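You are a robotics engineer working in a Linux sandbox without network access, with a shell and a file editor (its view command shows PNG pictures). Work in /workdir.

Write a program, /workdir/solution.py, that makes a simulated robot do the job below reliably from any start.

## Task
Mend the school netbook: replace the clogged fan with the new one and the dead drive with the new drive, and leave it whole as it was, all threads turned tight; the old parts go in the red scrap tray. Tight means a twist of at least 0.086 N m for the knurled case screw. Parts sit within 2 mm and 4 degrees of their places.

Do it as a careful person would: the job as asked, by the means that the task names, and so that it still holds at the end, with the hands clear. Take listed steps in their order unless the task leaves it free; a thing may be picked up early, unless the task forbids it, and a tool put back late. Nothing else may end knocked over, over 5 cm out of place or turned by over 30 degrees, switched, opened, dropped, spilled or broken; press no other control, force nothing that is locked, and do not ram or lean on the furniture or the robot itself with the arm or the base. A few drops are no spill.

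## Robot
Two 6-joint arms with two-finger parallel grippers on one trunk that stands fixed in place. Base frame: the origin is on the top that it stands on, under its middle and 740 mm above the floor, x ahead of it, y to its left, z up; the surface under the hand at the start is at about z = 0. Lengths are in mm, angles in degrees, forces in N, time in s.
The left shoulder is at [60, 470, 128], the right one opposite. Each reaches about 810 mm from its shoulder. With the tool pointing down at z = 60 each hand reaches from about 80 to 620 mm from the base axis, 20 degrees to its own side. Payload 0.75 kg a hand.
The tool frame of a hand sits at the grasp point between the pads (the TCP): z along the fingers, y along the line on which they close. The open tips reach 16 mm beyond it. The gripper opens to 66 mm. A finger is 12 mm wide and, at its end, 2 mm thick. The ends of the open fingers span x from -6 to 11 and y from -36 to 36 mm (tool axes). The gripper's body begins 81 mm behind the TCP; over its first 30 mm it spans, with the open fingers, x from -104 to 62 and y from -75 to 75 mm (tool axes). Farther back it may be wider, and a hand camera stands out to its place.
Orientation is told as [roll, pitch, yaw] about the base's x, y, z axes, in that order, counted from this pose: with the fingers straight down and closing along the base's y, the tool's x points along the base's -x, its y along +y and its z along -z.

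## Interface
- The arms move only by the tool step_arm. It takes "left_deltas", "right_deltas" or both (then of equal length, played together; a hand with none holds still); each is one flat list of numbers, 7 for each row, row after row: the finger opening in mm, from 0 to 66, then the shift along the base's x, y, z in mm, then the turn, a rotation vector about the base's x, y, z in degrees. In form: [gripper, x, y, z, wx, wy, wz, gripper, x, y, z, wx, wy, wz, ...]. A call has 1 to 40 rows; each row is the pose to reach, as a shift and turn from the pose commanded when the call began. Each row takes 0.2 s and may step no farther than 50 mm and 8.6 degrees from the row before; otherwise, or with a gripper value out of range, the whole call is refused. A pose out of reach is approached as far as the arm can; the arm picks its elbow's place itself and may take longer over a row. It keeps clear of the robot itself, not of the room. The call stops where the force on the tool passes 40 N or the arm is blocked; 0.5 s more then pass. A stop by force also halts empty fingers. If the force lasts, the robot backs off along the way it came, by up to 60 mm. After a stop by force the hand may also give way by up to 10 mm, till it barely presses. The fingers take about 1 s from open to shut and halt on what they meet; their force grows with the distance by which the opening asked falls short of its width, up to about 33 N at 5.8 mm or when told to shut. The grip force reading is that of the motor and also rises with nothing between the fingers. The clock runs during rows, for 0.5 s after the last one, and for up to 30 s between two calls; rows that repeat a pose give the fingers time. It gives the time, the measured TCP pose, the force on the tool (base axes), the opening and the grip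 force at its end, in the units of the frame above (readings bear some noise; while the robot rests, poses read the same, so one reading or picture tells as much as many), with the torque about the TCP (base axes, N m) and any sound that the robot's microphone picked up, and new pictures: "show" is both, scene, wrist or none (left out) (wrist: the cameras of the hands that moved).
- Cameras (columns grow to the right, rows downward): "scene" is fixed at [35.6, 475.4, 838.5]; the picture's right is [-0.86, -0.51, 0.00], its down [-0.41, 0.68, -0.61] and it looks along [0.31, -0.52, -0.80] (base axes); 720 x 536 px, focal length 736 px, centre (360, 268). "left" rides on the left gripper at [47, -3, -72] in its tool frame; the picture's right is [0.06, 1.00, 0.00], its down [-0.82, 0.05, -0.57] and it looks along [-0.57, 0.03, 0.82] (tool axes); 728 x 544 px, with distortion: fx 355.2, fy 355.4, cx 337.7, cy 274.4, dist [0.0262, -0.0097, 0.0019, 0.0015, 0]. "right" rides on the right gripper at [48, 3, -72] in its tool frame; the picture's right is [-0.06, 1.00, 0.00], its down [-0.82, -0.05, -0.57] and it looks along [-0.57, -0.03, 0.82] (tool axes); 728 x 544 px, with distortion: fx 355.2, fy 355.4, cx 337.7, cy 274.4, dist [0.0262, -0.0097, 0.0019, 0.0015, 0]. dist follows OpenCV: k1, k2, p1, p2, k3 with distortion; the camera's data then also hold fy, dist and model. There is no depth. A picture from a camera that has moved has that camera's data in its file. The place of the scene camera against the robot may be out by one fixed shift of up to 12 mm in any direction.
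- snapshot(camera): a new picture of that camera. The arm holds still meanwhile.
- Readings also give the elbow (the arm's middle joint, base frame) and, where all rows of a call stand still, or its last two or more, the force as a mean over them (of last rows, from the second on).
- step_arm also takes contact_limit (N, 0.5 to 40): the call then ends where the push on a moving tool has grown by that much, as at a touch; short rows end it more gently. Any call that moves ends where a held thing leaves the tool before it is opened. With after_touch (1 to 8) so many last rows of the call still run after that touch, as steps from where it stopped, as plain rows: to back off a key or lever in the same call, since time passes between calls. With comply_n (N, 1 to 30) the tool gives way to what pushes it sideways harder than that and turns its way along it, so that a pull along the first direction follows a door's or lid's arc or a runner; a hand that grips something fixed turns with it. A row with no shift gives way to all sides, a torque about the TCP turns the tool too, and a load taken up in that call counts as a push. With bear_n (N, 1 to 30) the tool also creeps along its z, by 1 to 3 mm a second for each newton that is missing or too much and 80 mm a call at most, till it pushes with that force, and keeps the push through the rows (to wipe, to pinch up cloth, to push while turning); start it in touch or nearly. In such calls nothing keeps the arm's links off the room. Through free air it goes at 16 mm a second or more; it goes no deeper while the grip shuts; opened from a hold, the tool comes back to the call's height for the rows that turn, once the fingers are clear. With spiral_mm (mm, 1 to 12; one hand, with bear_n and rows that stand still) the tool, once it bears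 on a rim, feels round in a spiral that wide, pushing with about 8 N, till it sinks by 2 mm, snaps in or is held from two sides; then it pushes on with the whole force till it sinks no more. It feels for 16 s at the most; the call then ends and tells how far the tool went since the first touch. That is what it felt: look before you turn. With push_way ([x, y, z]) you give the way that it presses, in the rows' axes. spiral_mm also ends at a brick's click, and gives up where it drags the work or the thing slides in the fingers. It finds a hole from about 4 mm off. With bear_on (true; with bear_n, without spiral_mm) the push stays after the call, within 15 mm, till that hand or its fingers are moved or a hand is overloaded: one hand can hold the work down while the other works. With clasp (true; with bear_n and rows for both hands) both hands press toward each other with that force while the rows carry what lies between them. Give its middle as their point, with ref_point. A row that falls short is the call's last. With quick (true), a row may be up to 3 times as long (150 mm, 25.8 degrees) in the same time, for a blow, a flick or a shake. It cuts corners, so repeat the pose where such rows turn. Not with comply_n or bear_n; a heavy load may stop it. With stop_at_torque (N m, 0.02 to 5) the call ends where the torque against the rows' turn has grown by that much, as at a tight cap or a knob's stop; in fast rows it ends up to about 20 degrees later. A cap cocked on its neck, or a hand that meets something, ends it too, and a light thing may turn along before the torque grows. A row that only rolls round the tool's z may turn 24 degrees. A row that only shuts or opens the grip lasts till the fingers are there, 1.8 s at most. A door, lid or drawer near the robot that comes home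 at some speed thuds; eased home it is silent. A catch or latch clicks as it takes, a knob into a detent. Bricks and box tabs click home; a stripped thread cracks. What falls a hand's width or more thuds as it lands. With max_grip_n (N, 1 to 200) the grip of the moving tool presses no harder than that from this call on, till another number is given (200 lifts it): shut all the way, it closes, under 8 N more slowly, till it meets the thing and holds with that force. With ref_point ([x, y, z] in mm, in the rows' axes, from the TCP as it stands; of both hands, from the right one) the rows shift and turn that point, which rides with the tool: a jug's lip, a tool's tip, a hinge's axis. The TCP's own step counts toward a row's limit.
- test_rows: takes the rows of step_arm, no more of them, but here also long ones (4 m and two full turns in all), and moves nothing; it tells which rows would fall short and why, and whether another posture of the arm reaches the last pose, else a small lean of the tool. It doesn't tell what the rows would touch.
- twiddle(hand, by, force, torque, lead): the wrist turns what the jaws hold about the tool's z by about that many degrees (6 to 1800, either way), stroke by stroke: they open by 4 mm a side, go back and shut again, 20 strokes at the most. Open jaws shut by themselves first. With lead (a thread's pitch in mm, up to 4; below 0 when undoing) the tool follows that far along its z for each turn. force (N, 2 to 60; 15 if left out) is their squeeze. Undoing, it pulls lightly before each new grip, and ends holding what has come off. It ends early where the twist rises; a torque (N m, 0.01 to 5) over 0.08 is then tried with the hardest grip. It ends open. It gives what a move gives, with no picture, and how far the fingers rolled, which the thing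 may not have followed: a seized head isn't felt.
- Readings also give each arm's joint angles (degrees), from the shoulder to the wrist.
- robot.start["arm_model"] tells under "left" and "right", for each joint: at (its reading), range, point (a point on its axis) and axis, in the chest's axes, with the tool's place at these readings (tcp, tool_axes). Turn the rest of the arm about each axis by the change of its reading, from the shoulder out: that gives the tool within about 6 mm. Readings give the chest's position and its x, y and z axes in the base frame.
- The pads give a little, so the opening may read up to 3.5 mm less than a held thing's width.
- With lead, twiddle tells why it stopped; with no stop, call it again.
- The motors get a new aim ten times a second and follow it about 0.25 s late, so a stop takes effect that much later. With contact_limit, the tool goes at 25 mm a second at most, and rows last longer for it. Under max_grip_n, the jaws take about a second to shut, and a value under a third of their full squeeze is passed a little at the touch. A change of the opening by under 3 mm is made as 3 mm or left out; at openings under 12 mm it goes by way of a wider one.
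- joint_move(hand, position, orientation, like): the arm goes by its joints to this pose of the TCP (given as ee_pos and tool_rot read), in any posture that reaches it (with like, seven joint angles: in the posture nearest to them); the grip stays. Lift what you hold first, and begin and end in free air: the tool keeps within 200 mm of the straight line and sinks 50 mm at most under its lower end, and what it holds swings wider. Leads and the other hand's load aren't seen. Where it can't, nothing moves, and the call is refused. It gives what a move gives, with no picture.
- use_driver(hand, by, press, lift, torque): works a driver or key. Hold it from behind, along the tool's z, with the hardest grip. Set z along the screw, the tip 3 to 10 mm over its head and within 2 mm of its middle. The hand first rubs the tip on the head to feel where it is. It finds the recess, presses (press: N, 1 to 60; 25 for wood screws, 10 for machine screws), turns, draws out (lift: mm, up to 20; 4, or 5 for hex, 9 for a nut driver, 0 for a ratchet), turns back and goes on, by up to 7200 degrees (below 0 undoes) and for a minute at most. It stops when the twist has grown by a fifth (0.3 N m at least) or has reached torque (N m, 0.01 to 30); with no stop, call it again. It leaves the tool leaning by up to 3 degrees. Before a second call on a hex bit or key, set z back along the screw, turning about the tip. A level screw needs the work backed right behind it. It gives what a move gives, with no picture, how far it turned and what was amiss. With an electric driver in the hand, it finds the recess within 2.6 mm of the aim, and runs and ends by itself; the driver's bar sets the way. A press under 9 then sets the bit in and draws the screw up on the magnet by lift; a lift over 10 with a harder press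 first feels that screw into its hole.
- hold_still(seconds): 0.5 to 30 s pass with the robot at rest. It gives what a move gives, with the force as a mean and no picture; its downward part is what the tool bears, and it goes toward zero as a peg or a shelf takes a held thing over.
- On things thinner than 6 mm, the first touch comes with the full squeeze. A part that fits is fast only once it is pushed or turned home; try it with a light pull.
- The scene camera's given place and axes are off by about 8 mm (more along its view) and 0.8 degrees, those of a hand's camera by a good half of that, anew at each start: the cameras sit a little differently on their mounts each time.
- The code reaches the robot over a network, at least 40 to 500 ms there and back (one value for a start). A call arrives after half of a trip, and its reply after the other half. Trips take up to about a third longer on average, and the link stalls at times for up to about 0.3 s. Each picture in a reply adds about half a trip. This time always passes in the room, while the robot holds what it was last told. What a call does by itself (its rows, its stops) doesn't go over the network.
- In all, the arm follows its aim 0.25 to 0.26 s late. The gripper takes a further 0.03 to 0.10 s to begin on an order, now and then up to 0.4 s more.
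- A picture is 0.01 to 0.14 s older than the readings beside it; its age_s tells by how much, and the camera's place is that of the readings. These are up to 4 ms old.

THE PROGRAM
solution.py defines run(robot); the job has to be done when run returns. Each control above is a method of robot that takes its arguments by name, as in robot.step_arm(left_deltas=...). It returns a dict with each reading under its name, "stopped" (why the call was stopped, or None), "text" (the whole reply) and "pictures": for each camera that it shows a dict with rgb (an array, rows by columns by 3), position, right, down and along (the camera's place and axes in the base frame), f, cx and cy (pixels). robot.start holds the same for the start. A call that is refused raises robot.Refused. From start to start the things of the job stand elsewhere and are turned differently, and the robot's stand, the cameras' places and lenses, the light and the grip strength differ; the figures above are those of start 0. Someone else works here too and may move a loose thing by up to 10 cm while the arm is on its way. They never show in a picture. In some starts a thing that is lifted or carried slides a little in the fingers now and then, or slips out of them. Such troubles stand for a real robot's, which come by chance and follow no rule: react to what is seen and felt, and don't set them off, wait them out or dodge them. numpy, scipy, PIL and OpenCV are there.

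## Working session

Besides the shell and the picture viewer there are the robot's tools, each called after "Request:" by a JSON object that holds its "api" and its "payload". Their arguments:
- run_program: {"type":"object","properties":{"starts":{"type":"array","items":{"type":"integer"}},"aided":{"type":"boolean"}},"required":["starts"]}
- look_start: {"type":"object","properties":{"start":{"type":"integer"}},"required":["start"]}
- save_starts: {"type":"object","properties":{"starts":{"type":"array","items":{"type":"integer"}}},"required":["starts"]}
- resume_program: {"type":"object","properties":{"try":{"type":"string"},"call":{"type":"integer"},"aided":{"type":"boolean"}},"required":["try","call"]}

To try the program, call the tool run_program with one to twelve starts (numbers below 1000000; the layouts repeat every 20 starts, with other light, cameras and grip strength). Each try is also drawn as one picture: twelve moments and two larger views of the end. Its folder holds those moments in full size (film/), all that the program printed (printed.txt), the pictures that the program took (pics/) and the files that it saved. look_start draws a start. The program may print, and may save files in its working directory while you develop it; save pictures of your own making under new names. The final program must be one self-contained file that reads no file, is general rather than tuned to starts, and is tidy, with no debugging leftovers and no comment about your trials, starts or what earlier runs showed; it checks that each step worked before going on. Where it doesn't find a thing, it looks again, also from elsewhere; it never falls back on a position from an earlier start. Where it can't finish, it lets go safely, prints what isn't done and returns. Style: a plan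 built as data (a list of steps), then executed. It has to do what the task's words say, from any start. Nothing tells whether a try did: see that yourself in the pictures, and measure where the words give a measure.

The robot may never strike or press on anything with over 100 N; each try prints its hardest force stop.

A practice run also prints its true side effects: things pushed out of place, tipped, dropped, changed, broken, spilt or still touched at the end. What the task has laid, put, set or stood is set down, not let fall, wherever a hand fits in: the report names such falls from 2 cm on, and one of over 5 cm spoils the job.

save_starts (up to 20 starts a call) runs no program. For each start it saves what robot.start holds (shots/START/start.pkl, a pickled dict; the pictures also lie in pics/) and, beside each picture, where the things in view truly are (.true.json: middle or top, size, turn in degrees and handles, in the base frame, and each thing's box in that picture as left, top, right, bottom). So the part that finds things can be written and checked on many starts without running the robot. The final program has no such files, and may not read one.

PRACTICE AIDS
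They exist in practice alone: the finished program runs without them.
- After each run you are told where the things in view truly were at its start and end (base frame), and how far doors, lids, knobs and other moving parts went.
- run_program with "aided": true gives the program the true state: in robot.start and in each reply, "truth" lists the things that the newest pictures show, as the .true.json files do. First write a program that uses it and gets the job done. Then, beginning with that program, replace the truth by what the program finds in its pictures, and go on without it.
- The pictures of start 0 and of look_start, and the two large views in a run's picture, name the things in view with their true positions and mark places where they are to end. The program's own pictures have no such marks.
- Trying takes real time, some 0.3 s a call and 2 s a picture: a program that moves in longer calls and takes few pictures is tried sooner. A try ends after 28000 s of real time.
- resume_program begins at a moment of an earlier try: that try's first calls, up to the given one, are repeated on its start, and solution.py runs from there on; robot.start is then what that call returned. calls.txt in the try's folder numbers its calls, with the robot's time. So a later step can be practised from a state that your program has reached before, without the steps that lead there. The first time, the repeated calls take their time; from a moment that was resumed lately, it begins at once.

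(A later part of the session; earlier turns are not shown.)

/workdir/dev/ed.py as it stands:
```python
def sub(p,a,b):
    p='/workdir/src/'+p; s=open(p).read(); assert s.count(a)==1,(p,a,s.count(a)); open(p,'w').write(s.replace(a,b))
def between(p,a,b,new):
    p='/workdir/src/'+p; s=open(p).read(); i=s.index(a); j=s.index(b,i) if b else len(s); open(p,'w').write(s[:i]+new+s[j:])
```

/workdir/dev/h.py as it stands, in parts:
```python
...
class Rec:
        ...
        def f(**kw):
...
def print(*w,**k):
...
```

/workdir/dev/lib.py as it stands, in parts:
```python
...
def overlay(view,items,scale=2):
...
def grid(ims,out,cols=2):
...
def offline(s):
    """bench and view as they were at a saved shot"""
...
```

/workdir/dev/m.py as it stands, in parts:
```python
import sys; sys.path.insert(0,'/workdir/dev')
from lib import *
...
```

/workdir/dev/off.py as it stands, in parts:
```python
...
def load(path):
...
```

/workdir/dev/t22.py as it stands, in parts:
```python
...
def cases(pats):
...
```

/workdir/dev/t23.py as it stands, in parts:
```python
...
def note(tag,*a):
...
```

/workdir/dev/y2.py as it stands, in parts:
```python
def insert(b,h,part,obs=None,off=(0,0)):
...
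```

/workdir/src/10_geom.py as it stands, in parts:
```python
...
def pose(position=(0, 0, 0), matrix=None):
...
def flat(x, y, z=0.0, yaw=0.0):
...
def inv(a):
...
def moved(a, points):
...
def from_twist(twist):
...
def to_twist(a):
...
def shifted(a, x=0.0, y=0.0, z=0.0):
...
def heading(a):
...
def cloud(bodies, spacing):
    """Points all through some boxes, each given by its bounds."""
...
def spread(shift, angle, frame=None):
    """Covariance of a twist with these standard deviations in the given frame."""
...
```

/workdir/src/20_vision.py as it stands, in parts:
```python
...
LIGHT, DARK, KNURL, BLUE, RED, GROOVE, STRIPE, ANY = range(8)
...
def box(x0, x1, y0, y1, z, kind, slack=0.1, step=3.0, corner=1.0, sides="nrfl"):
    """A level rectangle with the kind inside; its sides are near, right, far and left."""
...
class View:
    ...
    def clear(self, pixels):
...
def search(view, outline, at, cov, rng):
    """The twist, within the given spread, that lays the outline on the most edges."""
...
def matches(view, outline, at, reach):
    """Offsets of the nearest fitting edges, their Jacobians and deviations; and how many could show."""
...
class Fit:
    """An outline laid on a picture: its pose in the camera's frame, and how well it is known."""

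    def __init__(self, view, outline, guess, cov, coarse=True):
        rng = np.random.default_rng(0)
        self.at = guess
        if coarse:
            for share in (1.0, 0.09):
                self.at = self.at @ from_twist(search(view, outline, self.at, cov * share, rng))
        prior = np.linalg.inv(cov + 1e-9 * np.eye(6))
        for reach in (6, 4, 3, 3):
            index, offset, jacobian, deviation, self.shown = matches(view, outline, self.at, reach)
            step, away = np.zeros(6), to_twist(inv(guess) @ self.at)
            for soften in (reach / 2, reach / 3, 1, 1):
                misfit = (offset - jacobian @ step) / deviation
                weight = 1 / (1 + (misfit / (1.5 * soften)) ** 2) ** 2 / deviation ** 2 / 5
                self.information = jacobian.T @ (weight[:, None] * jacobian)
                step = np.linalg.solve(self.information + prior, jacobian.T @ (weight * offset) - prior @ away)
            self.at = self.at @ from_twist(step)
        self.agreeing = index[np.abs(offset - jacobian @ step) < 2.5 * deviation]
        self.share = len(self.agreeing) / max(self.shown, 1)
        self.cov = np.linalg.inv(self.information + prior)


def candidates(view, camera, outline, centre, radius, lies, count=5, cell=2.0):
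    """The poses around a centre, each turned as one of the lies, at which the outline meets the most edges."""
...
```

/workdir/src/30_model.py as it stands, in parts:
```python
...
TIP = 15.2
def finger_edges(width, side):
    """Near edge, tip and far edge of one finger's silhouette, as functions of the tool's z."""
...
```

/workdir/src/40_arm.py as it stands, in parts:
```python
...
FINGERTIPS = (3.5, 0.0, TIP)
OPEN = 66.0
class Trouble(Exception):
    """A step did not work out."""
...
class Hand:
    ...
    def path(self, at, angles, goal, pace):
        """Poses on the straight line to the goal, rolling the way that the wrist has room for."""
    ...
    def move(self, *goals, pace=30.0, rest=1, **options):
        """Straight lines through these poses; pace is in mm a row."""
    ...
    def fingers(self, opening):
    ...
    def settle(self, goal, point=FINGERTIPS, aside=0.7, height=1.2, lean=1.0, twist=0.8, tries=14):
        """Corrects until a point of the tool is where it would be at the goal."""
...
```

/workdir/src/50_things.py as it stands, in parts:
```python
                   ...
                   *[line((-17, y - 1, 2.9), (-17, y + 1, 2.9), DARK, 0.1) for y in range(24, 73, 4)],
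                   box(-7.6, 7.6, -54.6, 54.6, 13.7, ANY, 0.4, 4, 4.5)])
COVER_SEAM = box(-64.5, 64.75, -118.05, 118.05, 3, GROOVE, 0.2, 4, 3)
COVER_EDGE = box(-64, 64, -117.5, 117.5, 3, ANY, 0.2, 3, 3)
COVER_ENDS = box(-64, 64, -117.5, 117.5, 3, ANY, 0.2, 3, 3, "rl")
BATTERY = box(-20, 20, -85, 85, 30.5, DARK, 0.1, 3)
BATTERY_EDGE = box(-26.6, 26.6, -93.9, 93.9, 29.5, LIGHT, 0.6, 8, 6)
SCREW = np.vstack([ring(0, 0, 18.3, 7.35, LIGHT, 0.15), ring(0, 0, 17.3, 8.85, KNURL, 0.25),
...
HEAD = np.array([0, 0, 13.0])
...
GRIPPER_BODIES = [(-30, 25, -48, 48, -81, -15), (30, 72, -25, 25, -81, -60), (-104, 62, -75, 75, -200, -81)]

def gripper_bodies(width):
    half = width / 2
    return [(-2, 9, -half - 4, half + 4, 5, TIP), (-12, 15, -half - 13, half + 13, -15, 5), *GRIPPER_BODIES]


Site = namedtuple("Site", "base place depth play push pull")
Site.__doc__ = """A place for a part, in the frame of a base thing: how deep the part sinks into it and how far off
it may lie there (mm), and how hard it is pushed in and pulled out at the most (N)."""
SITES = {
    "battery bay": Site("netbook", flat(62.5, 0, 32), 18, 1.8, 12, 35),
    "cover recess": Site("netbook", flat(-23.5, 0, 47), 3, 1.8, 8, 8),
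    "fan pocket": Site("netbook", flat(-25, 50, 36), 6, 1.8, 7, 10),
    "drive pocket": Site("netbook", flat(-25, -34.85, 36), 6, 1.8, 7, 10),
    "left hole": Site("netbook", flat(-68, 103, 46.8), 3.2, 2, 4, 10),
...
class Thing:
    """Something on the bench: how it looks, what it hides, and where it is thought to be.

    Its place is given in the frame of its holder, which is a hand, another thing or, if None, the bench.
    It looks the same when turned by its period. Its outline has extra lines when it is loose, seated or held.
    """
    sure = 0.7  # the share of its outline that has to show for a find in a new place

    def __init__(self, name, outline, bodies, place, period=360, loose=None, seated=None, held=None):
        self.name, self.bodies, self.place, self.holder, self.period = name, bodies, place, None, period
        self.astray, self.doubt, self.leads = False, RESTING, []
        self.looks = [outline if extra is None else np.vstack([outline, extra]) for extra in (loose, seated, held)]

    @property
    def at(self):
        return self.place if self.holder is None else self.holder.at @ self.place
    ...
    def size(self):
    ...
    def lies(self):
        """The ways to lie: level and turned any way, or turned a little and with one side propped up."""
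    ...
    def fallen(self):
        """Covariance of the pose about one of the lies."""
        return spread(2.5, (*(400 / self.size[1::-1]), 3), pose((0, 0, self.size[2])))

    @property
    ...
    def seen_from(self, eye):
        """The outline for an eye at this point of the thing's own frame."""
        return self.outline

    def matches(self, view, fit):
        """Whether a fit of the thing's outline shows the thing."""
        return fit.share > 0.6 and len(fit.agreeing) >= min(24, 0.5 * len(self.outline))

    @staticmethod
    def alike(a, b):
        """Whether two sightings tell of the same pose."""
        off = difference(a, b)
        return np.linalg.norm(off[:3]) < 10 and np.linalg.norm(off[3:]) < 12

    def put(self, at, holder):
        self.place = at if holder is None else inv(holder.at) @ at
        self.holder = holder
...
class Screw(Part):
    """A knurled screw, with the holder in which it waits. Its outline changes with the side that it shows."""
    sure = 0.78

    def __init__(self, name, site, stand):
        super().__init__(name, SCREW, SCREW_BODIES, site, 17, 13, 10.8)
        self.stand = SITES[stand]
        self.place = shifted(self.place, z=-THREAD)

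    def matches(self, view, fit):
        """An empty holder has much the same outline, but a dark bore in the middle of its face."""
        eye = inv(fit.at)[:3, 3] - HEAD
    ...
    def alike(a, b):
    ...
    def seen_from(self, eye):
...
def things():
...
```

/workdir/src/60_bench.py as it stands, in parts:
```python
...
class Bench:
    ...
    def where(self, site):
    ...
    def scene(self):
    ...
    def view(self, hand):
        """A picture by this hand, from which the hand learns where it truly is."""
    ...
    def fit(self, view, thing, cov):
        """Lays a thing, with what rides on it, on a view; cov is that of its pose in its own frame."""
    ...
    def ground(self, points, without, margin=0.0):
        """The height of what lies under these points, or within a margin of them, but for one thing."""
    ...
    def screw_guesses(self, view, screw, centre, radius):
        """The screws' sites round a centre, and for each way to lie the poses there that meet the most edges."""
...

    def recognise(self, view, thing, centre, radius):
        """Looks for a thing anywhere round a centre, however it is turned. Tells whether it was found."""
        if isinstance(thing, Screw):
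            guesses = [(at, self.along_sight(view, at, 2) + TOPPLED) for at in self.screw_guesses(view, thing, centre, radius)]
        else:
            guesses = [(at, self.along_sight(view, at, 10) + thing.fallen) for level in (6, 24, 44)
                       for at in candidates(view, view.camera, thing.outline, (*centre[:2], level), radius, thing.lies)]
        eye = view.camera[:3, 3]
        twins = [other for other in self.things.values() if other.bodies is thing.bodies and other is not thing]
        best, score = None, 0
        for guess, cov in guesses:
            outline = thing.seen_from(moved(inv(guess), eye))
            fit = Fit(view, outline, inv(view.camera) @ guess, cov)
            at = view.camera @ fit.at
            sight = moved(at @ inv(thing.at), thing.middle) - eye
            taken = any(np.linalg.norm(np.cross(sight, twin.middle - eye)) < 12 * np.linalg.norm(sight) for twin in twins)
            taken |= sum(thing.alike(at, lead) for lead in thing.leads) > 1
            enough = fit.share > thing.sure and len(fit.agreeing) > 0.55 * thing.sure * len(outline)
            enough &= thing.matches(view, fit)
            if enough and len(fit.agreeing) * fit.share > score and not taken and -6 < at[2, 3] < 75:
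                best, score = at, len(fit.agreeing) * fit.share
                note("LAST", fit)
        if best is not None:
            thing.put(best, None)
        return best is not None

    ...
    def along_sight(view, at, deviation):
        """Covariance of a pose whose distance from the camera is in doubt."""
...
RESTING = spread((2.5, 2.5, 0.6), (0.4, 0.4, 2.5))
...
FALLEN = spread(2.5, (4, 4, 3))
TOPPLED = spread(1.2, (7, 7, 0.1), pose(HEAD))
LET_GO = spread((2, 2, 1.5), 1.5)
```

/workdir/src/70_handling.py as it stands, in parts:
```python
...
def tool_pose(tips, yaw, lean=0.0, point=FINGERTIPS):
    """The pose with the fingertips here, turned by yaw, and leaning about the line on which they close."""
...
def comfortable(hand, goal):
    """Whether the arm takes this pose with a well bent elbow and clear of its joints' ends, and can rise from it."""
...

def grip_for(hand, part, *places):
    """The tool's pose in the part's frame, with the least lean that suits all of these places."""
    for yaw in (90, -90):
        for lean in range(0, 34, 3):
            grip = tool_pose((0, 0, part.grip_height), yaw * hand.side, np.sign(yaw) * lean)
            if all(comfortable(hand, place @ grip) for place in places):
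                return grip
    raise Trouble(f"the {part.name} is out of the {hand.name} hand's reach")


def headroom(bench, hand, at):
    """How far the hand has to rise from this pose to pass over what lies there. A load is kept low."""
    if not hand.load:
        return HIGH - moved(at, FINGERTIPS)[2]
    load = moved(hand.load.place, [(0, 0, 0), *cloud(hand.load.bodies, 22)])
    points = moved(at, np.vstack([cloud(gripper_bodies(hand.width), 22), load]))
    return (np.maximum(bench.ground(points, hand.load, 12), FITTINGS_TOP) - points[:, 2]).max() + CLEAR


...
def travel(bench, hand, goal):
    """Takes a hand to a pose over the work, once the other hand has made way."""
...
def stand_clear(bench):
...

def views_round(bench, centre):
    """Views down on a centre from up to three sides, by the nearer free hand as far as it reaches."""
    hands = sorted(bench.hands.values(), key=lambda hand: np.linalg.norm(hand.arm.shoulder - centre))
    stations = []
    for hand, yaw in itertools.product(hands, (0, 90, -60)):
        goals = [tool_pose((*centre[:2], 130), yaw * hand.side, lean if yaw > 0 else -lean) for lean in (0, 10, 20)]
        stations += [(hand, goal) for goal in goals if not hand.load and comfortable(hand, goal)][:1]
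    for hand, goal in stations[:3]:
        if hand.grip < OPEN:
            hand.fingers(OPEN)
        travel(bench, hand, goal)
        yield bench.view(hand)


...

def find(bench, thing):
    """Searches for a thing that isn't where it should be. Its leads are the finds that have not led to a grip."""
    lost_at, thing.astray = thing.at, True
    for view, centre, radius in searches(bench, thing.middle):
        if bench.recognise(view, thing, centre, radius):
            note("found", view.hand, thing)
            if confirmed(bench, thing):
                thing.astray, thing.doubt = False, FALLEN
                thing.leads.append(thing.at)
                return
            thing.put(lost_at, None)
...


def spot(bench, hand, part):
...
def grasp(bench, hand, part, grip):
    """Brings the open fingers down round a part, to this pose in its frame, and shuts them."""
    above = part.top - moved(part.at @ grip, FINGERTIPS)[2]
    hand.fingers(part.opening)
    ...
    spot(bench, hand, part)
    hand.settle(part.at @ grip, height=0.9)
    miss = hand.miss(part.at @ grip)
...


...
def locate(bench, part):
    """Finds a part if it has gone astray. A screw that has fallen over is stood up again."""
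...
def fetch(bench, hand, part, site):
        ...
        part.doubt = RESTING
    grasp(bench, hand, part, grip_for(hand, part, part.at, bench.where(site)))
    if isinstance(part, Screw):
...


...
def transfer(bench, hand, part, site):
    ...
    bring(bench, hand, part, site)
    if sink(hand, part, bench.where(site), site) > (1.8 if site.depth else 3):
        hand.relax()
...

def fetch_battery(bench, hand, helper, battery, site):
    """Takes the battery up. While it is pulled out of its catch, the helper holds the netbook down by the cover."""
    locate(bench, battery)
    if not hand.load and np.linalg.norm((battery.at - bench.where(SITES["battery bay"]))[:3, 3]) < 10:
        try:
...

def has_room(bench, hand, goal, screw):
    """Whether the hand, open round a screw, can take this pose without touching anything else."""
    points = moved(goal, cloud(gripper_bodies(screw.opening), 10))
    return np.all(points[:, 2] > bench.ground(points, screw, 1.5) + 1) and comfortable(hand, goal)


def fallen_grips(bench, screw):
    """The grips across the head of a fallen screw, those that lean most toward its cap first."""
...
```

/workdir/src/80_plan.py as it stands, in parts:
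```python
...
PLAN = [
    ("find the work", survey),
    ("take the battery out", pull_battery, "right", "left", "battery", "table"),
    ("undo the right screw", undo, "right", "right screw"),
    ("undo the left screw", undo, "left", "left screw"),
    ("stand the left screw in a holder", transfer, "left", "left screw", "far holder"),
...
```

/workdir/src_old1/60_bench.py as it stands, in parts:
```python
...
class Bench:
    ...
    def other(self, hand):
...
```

View /workdir/v/a.png

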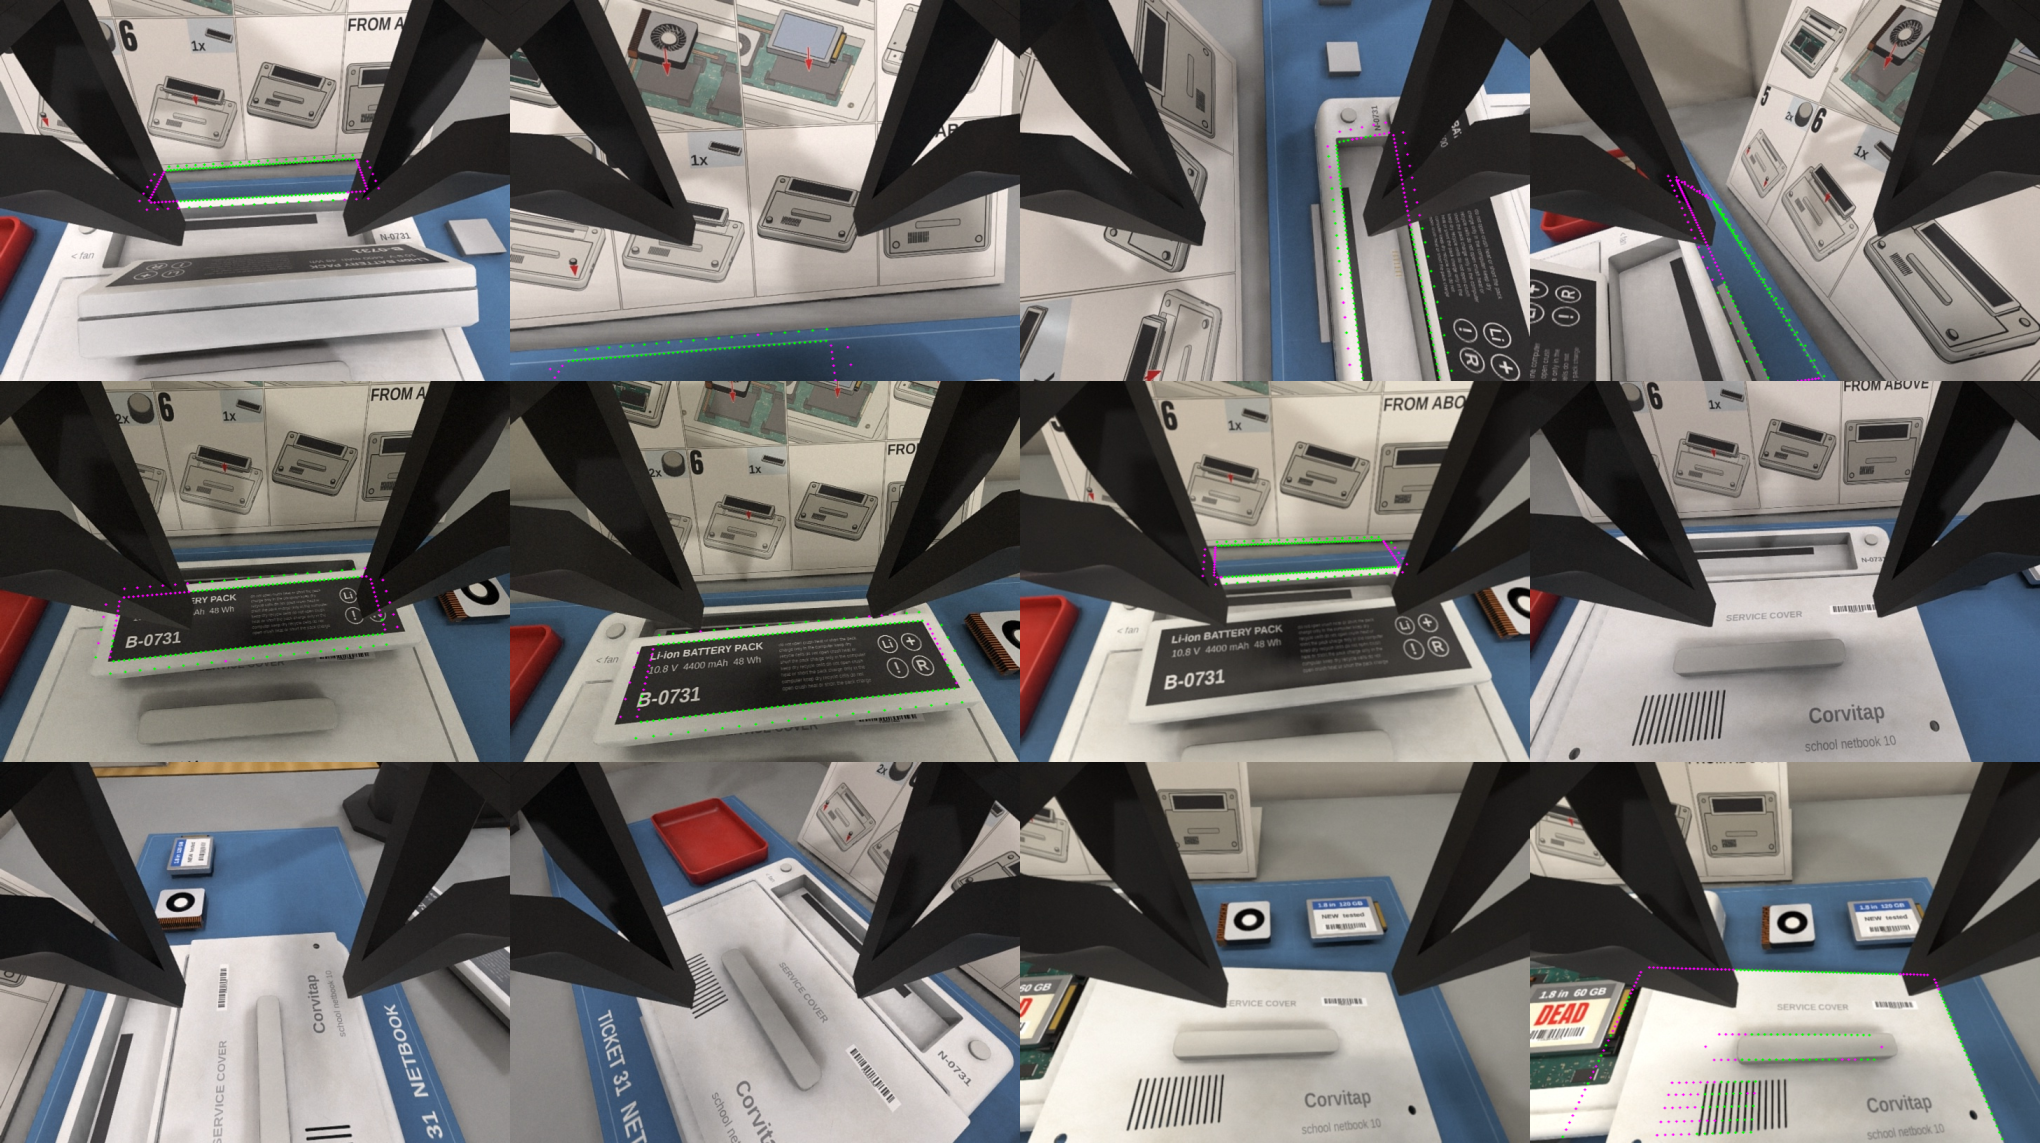

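```bash
cd /workdir && cat > /tmp/e.py <<'E'
import sys; sys.path.insert(0,'/workdir/dev')
from ed import *
sub('50_things.py','BATTERY = box(-20, 20, -85, 85, 30.5, DARK, 0.1, 3)','BATTERY = np.vstack([box(-20, 20, -85, 85, 30.5, DARK, 0.1, step, 1, sides) for step, sides in ((5, "nf"), (1.5, "rl"))])')
sub('50_things.py','BATTERY_EDGE = box(-26.6, 26.6, -93.9, 93.9, 29.5, LIGHT, 0.6, 8, 6)','BATTERY_EDGE = box(-26.6, 26.6, -93.9, 93.9, 29.5, LIGHT, 0.6, 12, 6)')
sub('50_things.py','COVER_EDGE = box(-64, 64, -117.5, 117.5, 3, ANY, 0.2, 3, 3)','COVER_EDGE = box(-64, 64, -117.5, 117.5, 3, ANY, 0.2, 6, 3)')
sub('50_things.py','''                   box(-7.6, 7.6, -54.6, 54.6, 13.7, ANY, 0.4, 4, 4.5)])''','''                   box(-41, -17.5, 23.3, 72.7, 2.9, DARK, 0.4, 2, 1, "rl"),
                   box(-7.6, 7.6, -54.6, 54.6, 13.7, ANY, 0.4, 4, 4.5)])''')
sub('60_bench.py','len(fit.agreeing) > 0.55 * thing.sure * len(outline)','len(fit.agreeing) > thing.least * len(outline)')
sub('50_things.py','''    sure = 0.7  # the share of its outline that has to show for a find in a new place
''','''    sure, least = 0.75, 0.6  # for a find in a new place, these shares of its outline in view, and of all of it, have to show
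''')
sub('50_things.py','    sure = 0.78\n','    sure, least = 0.78, 0.43\n')
E
python3 /tmp/e.py; OMP_NUM_THREADS=1 timeout 570 python3 dev/t23.py 026,028,031
```

```text
028_0 cover t13 -.00 -.00 -.00 -.00 5s
028_0 clogged fan t146 -.00 -.00 -.00 2s
028_1 battery t54 -.00 -.00 -.00 -.00 4s
028_2 cover t0 +.91 -.00 +.99 4s
028_2 new drive t32 +.89 -.00 +.80 X3t21.99 4s
028_3 cover t0 +.97 -.00 -.00 +.96 5s
028_3 cover t12 +.87 +.82 +.99 -.00 5s
028_5 cover t0 -.00 -.00 -.00 +.94 5s
028_5 clogged fan t15 +.00 +.96 X1t26.84 2s
028_5 battery t54 -.00 -.00 X66t1.94 -.00 4s
028_6 cover t0 +.99 -.00 +.96 +.96 5s
028_6 dead drive t9 -.00 +.00 +.99 3s
122 found 3 false 24 missed
```

```bash
cd /workdir && cat > dev/v3.py <<'E'
from t23 import *
ims=[]; FITS=[]
_Fit=lib.Fit
class F(_Fit):
    def __init__(s,v,o,g,c,*a): super().__init__(v,o,g,c,*a); s.guess=g; FITS.append(s)
lib.Fit=F
for a in sys.argv[1:]:
    run,name,ks=a.split(':'); c=[c for c in cases([run]) if c['name'].replace(' ','')==name.rstrip('2')][-1 if name.endswith('2') else 0]
    S=c['S']; last=S[c['idx'][0]]['things'][c['name']]
    for k in map(int,ks.split(',')):
        s=S[c['idx'][k]]; b,v=offline(s); t=b.things[c['name']]; t.put(last,None); FITS.clear()
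        ok=b.recognise(v,t,t.middle,115); f=max(FITS,key=lambda f:len(f.agreeing)*f.share)
        print(a,k,ok,len(f.agreeing),f.shown,len(t.outline),to_twist(v.camera@f.at).round(),'guess',to_twist(v.camera@f.guess).round(),c['centre'],c['tilt'])
        im=overlay(v,[(t.outline,f.at,f.agreeing)],1)
        ims.append(np.ascontiguousarray(cv2.resize(im,None,fx=.7,fy=.7,interpolation=cv2.INTER_AREA)[::-1,::-1]))
grid(ims,'v/a.png',4)
E
python3 dev/v3.py 028_start0:cover:0,1,2 028_start1:battery:0,1,2 028_start5:cover:0,1 028_start2:newdrive:1,3 028_start6:deaddrive:0 028_start5:cloggedfan:3
```

```text
028_start0:cover:0,1,2 0 False 149 166 253 [ -56. -175.   41.   12.    1.   -1.] guess [ -53. -172.   24.   10.    0.    0.] [ -55. -180.   46.] 13
028_start0:cover:0,1,2 1 False 98 98 253 [ -55. -178.   38.   13.    0.   -0.] guess [ -55. -174.   24.   10.    0.    0.] [ -55. -180.   46.] 13
028_start0:cover:0,1,2 2 False 90 174 253 [ -55. -163.   38.    2.    3.   -2.] guess [ -51. -165.   24.   -0.   -0.    0.] [ -55. -180.   46.] 13
028_start1:battery:0,1,2 0 False 101 150 150 [-199. -163.   35.    6.  -54.   12.] guess [-205. -165.   34.    5.  -47.   12.] [-210. -156.   20.] 54
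028_start1:battery:0,1,2 1 False 66 78 150 [-201. -146.   27.    6.  -58.   11.] guess [-207. -149.   34.    5.  -47.   12.] [-210. -156.   20.] 54
028_start1:battery:0,1,2 2 False 81 148 150 [-235. -163.   -4.   -5.   25.   11.] guess [-235. -162.    8.   -2.   20.   12.] [-210. -156.   20.] 54
028_start5:cover:0,1 0 False 90 143 253 [61. 12. 12. -1.  3. -0.] guess [71. 10.  6. -0. -0.  0.] [-26. -14.  57.] 0
028_start5:cover:0,1 1 False 77 116 253 [-26. -14.  35.  -8.  -0.   0.] guess [-25. -17.  44. -10.  -0.   0.] [-26. -14.  57.] 0
028_start2:newdrive:1,3 1 False 92 128 128 [   3. -146.   41.   30.    2.   -6.] guess [   3. -144.   46.   37.   -4.  -11.] [   2. -157.   38.] 32
028_start2:newdrive:1,3 3 True 86 87 128 [   3. -151.   32.   20.   -3.   -7.] guess [   4. -146.   24.   17.   -2.  -12.] [   2. -157.   38.] 32
028_start6:deaddrive:0 0 False 99 154 154 [ -6. 145.  46.  52.  -1.  -1.] guess [ -7. 144.  46.  37.  -0.  -0.] [-10.  10.  48.] 9
028_start5:cloggedfan:3 3 True 67 80 80 [ 28. 163.  30.  26.  -1.   0.] guess [ 28. 164.  25.  23.  -0.  -0.] [ 28. 160.  34.] 15
```

View /workdir/v/a.png

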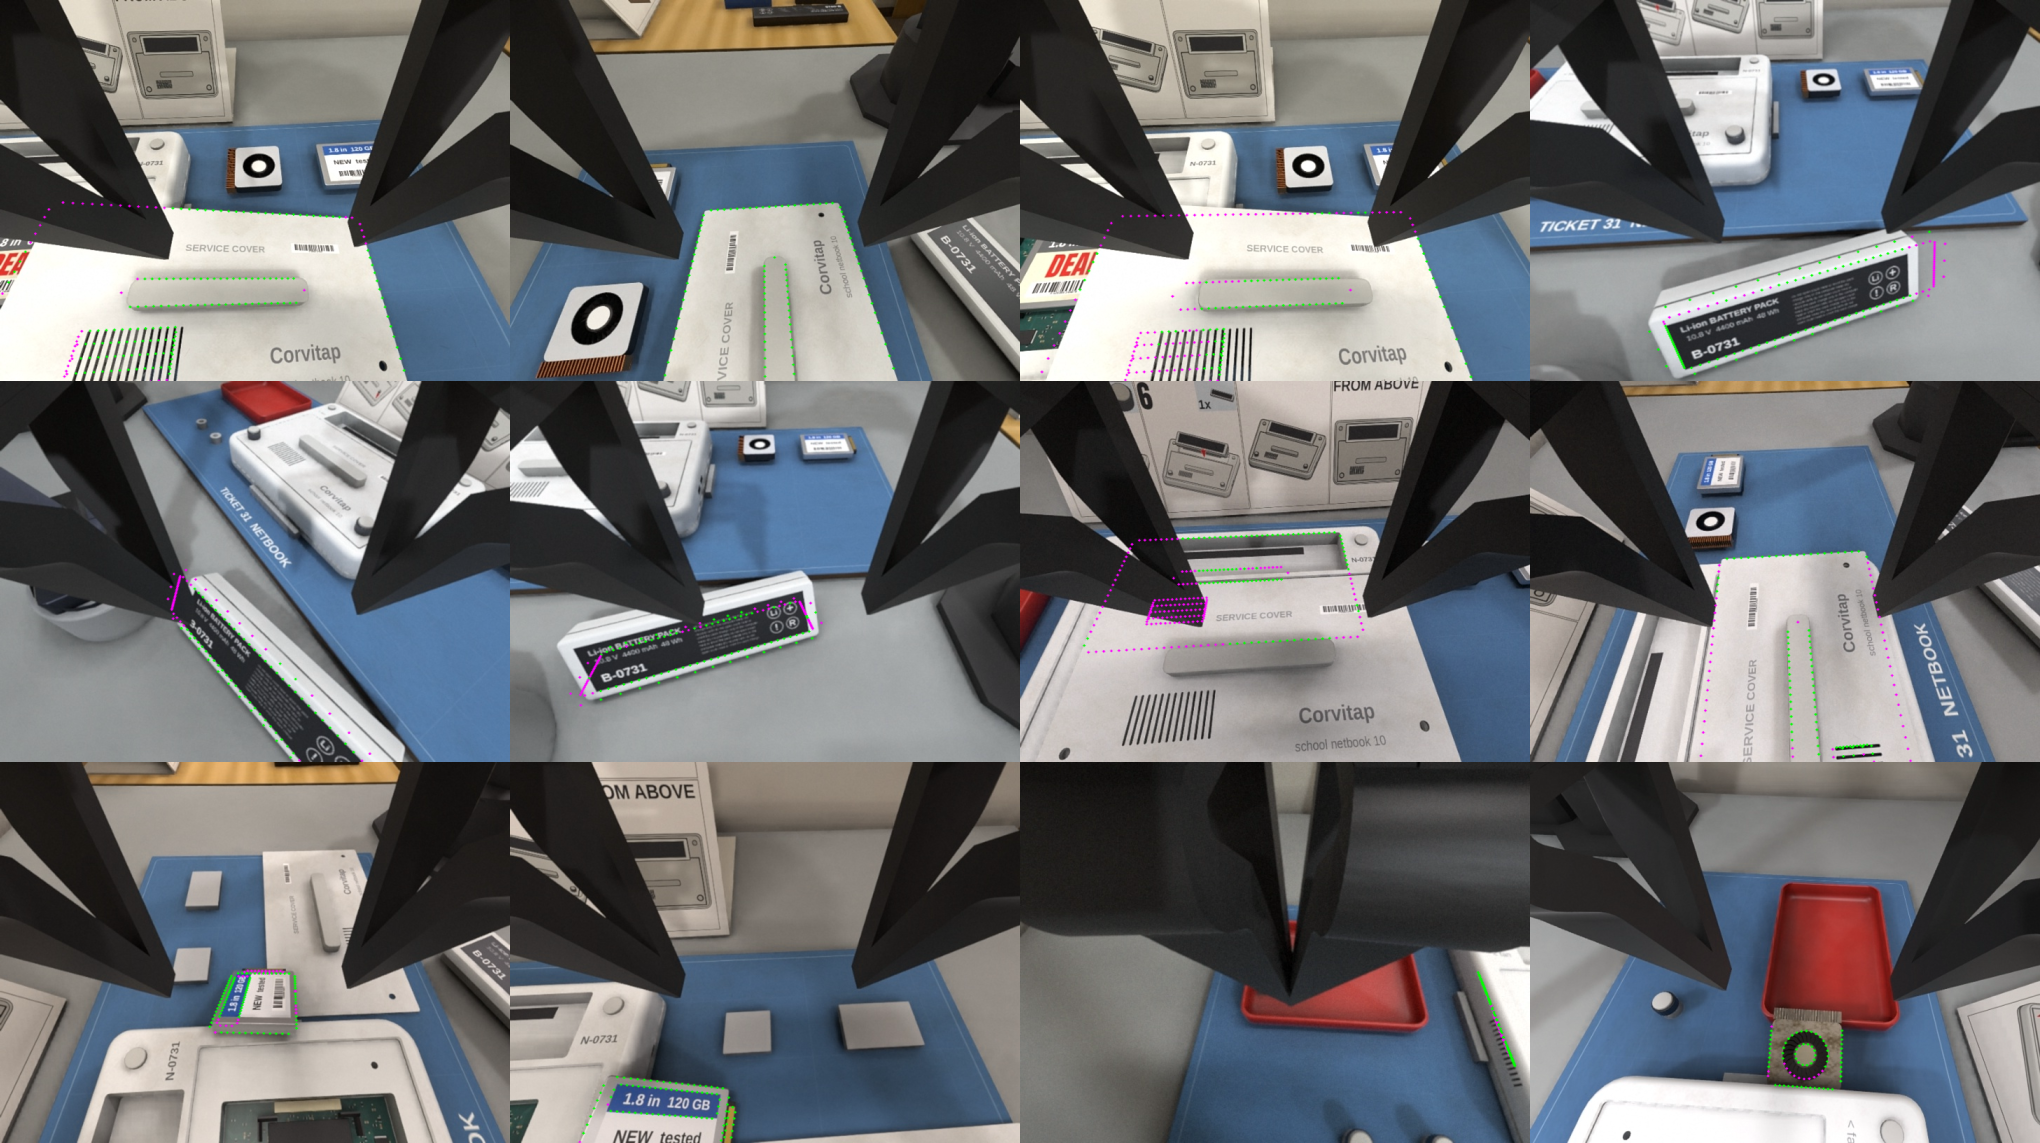

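```bash
cd /workdir && cat > /tmp/e.py <<'E'
import sys; sys.path.insert(0,'/workdir/dev')
from ed import *
between('60_bench.py','    def recognise(','    @staticmethod','''    def likely_fits(self, view, thing, centre, radius):
        """Fits of a thing's outline round a centre: from many guesses, and once more from the best of them."""
        def fit(at):
            outline = thing.seen_from(moved(inv(at), view.camera[:3, 3]))
            return Fit(view, outline, inv(view.camera) @ at, self.along_sight(view, at, depth) + thing.fallen)

        if isinstance(thing, Screw):
            depth, guesses = 2, self.screw_guesses(view, thing, centre, radius)
        else:
            depth, guesses = 9, [at for level in (0, 15, 30, 45) for at in
                                 candidates(view, view.camera, thing.outline, (*centre[:2], level), radius, thing.lies)]
        fits = sorted(map(fit, guesses), key=Fit.merit, reverse=True)
        if not isinstance(thing, Screw):
            fits += [fit(view.camera @ each.at) for each in fits[:5]]
        return sorted(fits, key=Fit.merit, reverse=True)

    def recognise(self, view, thing, centre, radius):
        """Looks for a thing anywhere round a centre, however it is turned. Tells whether it was found."""
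        eye = view.camera[:3, 3]
        twins = [other for other in self.things.values() if other.bodies is thing.bodies and other is not thing]
        for fit in self.likely_fits(view, thing, centre, radius):
            at = view.camera @ fit.at
            sight = moved(at @ inv(thing.at), thing.middle) - eye
            taken = any(np.linalg.norm(np.cross(sight, twin.middle - eye)) < 12 * np.linalg.norm(sight) for twin in twins)
            taken |= sum(thing.alike(at, lead) for lead in thing.leads) > 1
            enough = fit.share > thing.sure and len(fit.agreeing) > thing.least * fit.samples
            if enough and thing.matches(view, fit) and not taken and -6 < at[2, 3] < 75:
                note("LAST", fit)
                thing.put(at, None)
                return True
        return False

''')
sub('20_vision.py','''        self.cov = np.linalg.inv(self.information + prior)
''','''
    def merit(self):
        return len(self.agreeing) * self.share
''')
sub('20_vision.py','''        self.at = guess
        if coarse:
            for share in (1.0, 0.09):
                self.at = self.at @ from_twist(search(view, outline, self.at, cov * share, rng))
''','''        self.at, self.samples = guess, len(outline)
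        for share in (1.0, 0.09):
            self.at = self.at @ from_twist(search(view, outline, self.at, cov * share, rng))
''')
sub('20_vision.py','guess, cov, coarse=True):','guess, cov):')
sub('50_things.py','''        return spread(2.5, (*(400 / self.size[1::-1]), 3), pose((0, 0, self.size[2])))
''','''        return spread(2 + self.size / 45, (*(400 / self.size[1::-1]), 3), pose((0, 0, self.size[2])))
''')
sub('50_things.py','''    sure, least = 0.78, 0.43
''','''    sure, least = 0.78, 0.43
    fallen = spread(1.2, (7, 7, 0.1), pose(HEAD))
''')
sub('60_bench.py','TOPPLED = spread(1.2, (7, 7, 0.1), pose(HEAD))\n','')
E
python3 /tmp/e.py; grep -n "\.cov\b" src/[567]*.py; OMP_NUM_THREADS=1 timeout 570 python3 dev/t23.py 026,028,031
```

```text
028_0 cover t13 +.00 -.00 +.99 +.97 9s
028_0 clogged fan t146 -.00 -.00 -.00 4s
028_1 battery t54 +.93 -.00 +.92 -.00 6s
028_3 cover t0 +.98 -.00 +.99 +.97 9s
028_5 cover t0 +.94 -.00 -.00 +.94 8s
028_5 clogged fan t15 +.00 +.97 X1t25.86 3s
028_5 battery t54 -.00 -.00 -.00 -.00 5s
028_6 cover t0 +.99 -.00 +.96 +.96 9s
028_6 dead drive t9 X17t9.77 +.00 +.99 5s
028_6 new drive t30 +.98 +.92 +.00 X3t23.99 6s
132 found 3 false 14 missed
```

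```bash
cd /workdir && cat > /tmp/e.py <<'E'
import sys; sys.path.insert(0,'/workdir/dev')
from ed import *
between('50_things.py','def gripper_bodies(','Site = namedtuple','''def gripper_bodies(width):
    near, _, far = finger_edges(width, 1)
    levels = (TIP, 10, 5, -3, -15)
    return [(far(back)[0], near(back)[0], -near(back)[1], near(back)[1], back, front)
            for front, back in zip(levels, levels[1:])] + GRIPPER_BODIES


''')
between('70_handling.py','def grip_for(','def headroom(','''def intrusion(bench, goal, part):
    """How deep the hand, open round a part, would reach into other things at this pose."""
    points = moved(goal, cloud(gripper_bodies(part.opening), 10))
    return (bench.ground(points, part, 1.5) - points[:, 2]).max()


def grip_for(bench, hand, part, *places):
    """The tool's pose in the part's frame that suits all of these places: as central and upright as there is room for."""
    def cost(choice):
        yaw, lean, offset = choice
        cramped = max(0, *(intrusion(bench, place @ grip(*choice), part) for place in places))
        return 4 * cramped + 4 * (yaw < 0) + abs(lean - 1) / 10 + np.abs(offset) @ (0.4, 0.15, 0.8)

    def grip(yaw, lean, offset):
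        return tool_pose(np.add(offset, (0, 0, part.grip_height)), yaw * hand.side, np.sign(yaw) * lean)

    offsets = [(0, 0, 0)]
    if part.doubt is FALLEN:
        aside, along = (part.opening - part.width) / 2 - 1.5, part.size[1] / 7
        offsets = itertools.product((0, -aside, aside), (0, -along, along), (0, 1 + part.size[2] / 10))
    for choice in sorted(itertools.product((90, -90), range(-33, 34, 3), offsets), key=cost):
        if all(comfortable(hand, place @ grip(*choice)) for place in places):
            if cost(choice) < 36:
                note("grip", hand, part, choice, round(cost(choice), 1))
                return grip(*choice)
            break
    part.astray = True
    raise Trouble(f"the {hand.name} hand doesn't get at the {part.name}")


''')
between('70_handling.py','def views_round(','def find(','''def views_round(bench, centre, size=0.0):
    """Views down on a thing of some size from up to three sides, by the nearer free hand as far as it reaches."""
    hands = sorted(bench.hands.values(), key=lambda hand: np.linalg.norm(hand.arm.shoulder - centre))
    heights, stations = np.linspace(max(centre[2] + 55 + 0.55 * size, 130), 130, 3), []
    for hand, yaw in itertools.product(hands, (0, 90, -60)):
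        goals = (tool_pose((*centre[:2], z), yaw * hand.side, lean if yaw > 0 else -lean)
                 for z in heights for lean in (0, 10, 20))
        stations += itertools.islice(((hand, goal) for goal in goals if not hand.load and comfortable(hand, goal)), 1)
    for hand, goal in stations[:3]:
        if hand.grip < OPEN:
            hand.fingers(OPEN)
        travel(bench, hand, goal)
        yield bench.view(hand)


def searches(bench, last, size):
    """Views, each with a centre and a radius to search: close by, in the scene picture, then all over the table."""
    for view in views_round(bench, last, size):
        yield view, last, 115
    stand_clear(bench)
    yield bench.scene(), last, 150
    grid = np.array(list(itertools.product(range(-350, 100, 100), (-220, 0, 220), [0.0])))
    for centre in sorted(grid, key=lambda each: np.linalg.norm(each - last)):
        for view in itertools.islice(views_round(bench, centre, size), 1):
            yield view, centre, 115


def confirmed(bench, thing):
    """Whether two views from different sides agree on where a thing lies."""
    centre, sightings = thing.middle, []
    for view in views_round(bench, centre, thing.size.max()):
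        if bench.recognise(view, thing, centre, 15):
            note("  sighted", view.hand, thing)
            if any(thing.alike(thing.at, other) for other in sightings):
                return True
            sightings.append(thing.at)
    return False


''')
sub('70_handling.py','searches(bench, thing.middle):','searches(bench, thing.middle, thing.size.max()):')
between('70_handling.py','    above = part.top - moved','    hand.settle(part.at @ grip, height=0.9)','''    def over(height):
        closing = (part.at @ grip)[:3, 1]
        return shifted(part.at @ grip, *((0, 0, 1) - closing[2] * closing) * height)

    above = part.top - moved(part.at @ grip, FINGERTIPS)[2]
    hand.fingers(part.opening)
    travel(bench, hand, over(above + 32))
    spot(bench, hand, part)
    hand.move(over(above + 8), pace=6)
    spot(bench, hand, part)
    hand.settle(over(above + 1.5), aside=1, height=2)
    hand.move(over(2.5), pace=4)
    spot(bench, hand, part)
''')
sub('70_handling.py','grip_for(hand, part, part.at, bench.where(site))','grip_for(bench, hand, part, part.at, bench.where(site))')
sub('70_handling.py','(1.8 if site.depth else 3)','(1.8 if site.depth else 5)')
between('70_handling.py','def has_room(','def fallen_grips(','''def has_room(bench, hand, goal, screw):
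    return intrusion(bench, goal, screw) < -0.5 and comfortable(hand, goal)


''')
sub('70_handling.py','''def fetch_battery(bench, hand, helper, battery, site):
    """Takes the battery up. While it is pulled out of its catch, the helper holds the netbook down by the cover."""
    locate(bench, battery)
''','''def tip_back(bench, hand, battery):
    """Pushes a battery that has rolled on to its flange back on its foot."""
    way = np.sign(battery.at[2, 0])
    ridge = moved(battery.at, (27 * way, 0, 30))
    level = flat(*ridge - (0, 0, battery.grip_height + 8), heading(battery.at))
    battery.doubt = RESTING
    grip = grip_for(bench, hand, battery, level @ flat(-28 * way, 0), level @ flat(28 * way, 0))
    hand.fingers(0)
    travel(bench, hand, level @ flat(-28 * way, 0, 20) @ grip)
    battery.astray = True
    hand.move(level @ flat(-28 * way, 0) @ grip, level @ flat(28 * way, 0) @ grip, level @ flat(20 * way, 0, 30) @ grip, pace=5)


def fetch_battery(bench, hand, helper, battery, site):
    """Takes the battery up. While it is pulled out of its catch, the helper holds the netbook down by the cover."""
    locate(bench, battery)
    if not hand.load and abs(battery.at[2, 0]) > 0.62:
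        tip_back(bench, hand, battery)
        locate(bench, battery)
''')
sub('50_things.py','np.linalg.norm(off[:3]) < 10 and np.linalg.norm(off[3:]) < 12','np.linalg.norm(off[:3]) < 8 and np.linalg.norm(off[3:]) < 8')
E
python3 /tmp/e.py; cat > dev/t24.py <<'E'
from off import *
def note(tag,hand,part,*a): print(' ',tag,hand.name,part.name,*a)
lib.note=note
for run in ('031_start24','031_start21','031_start28'):
  for k,st in enumerate(PLAN):
    if k in (1,4,5,6,7,8,9,10,11,12,13,16):
        b=load(f'{run}/cp/{k}.pkl'); names=st[2:]; hand=b.hands[names[0]]; part=[b.things[n] for n in names if n in b.things and isinstance(b.things[n],Part)][0]; site=SITES[names[-1]]
        t=time.time(); g=grip_for(b,hand,part,part.at,b.where(site))
        old=next((yaw,lean) for yaw in (90,-90) for lean in range(0,34,3) if all(comfortable(hand,p@tool_pose((0,0,part.grip_height),yaw*hand.side,np.sign(yaw)*lean)) for p in (part.at,b.where(site))))
        print('      old',old,f'{time.time()-t:.1f}s')
E
python3 dev/t24.py | paste - - | cut -c1-100
```

```text
  grip right battery (90, 0, (0, 0, 0)) 0.1	      old (90, 0) 0.7s
  grip left left screw (90, 0, (0, 0, 0)) 0.1	      old (90, 0) 0.6s
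  grip left right screw (90, 24, (0, 0, 0)) 2.3	      old (90, 24) 0.8s
  grip right cover (90, 0, (0, 0, 0)) 0.1	      old (90, 0) 0.6s
  grip left clogged fan (90, 0, (0, 0, 0)) 0.1	      old (90, 0) 0.7s
  grip right new fan (90, 0, (0, 0, 0)) 0.1	      old (90, 0) 0.7s
  grip left dead drive (90, 15, (0, 0, 0)) 1.4	      old (90, 15) 0.7s
  grip right new drive (90, 0, (0, 0, 0)) 0.1	      old (90, 0) 0.7s
  grip right cover (90, 0, (0, 0, 0)) 0.1	      old (90, 0) 0.7s
  grip left right screw (90, 27, (0, 0, 0)) 2.6	      old (90, 27) 0.8s
  grip left left screw (90, 0, (0, 0, 0)) 0.1	      old (90, 0) 0.6s
  grip right battery (90, 0, (0, 0, 0)) 0.1	      old (90, 0) 0.7s
  grip right battery (90, 6, (0, 0, 0)) 0.5	      old (90, 6) 0.7s
  grip left left screw (90, 0, (0, 0, 0)) 0.1	      old (90, 0) 0.6s
  grip left right screw (90, 12, (0, 0, 0)) 1.1	      old (90, 12) 0.6s
  grip right cover (90, 0, (0, 0, 0)) 0.1	      old (90, 0) 0.6s
  grip left clogged fan (90, 0, (0, 0, 0)) 0.1	      old (90, 0) 0.7s
  grip right new fan (90, 3, (0, 0, 0)) 0.2	      old (90, 3) 0.7s
  grip left dead drive (90, 0, (0, 0, 0)) 0.1	      old (90, 0) 0.7s
  grip right new drive (90, 0, (0, 0, 0)) 0.1	      old (90, 0) 0.7s
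  grip right cover (90, 0, (0, 0, 0)) 0.1	      old (90, 0) 0.6s
  grip left right screw (90, 12, (0, 0, 0)) 1.1	      old (90, 12) 0.7s
  grip left left screw (90, 0, (0, 0, 0)) 0.1	      old (90, 0) 0.6s
  grip right battery (90, 6, (0, 0, 0)) 0.5	      old (90, 6) 0.7s
  grip right battery (90, 9, (0, 0, 0)) 0.8	      old (90, 9) 0.7s
  grip left left screw (90, 0, (0, 0, 0)) 0.1	      old (90, 0) 0.6s
  grip left right screw (90, 15, (0, 0, 0)) 1.4	      old (90, 15) 0.6s
  grip right cover (90, 0, (0, 0, 0)) 0.1	      old (90, 0) 0.6s
  grip left clogged fan (90, 0, (0, 0, 0)) 0.1	      old (90, 0) 0.7s
  grip right new fan (90, 9, (0, 0, 0)) 0.8	      old (90, 9) 0.7s
  grip left dead drive (90, 3, (0, 0, 0)) 0.2	      old (90, 3) 0.7s
  grip right new drive (90, 0, (0, 0, 0)) 0.1	      old (90, 0) 0.7s
  grip right cover (90, 0, (0, 0, 0)) 0.1	      old (90, 0) 0.6s
  grip left right screw (90, 15, (0, 0, 0)) 1.4	      old (90, 15) 0.7s
  grip left left screw (90, 0, (0, 0, 0)) 0.1	      old (90, 0) 0.6s
  grip right battery (90, 9, (0, 0, 0)) 0.8	      old (90, 9) 0.7s
```

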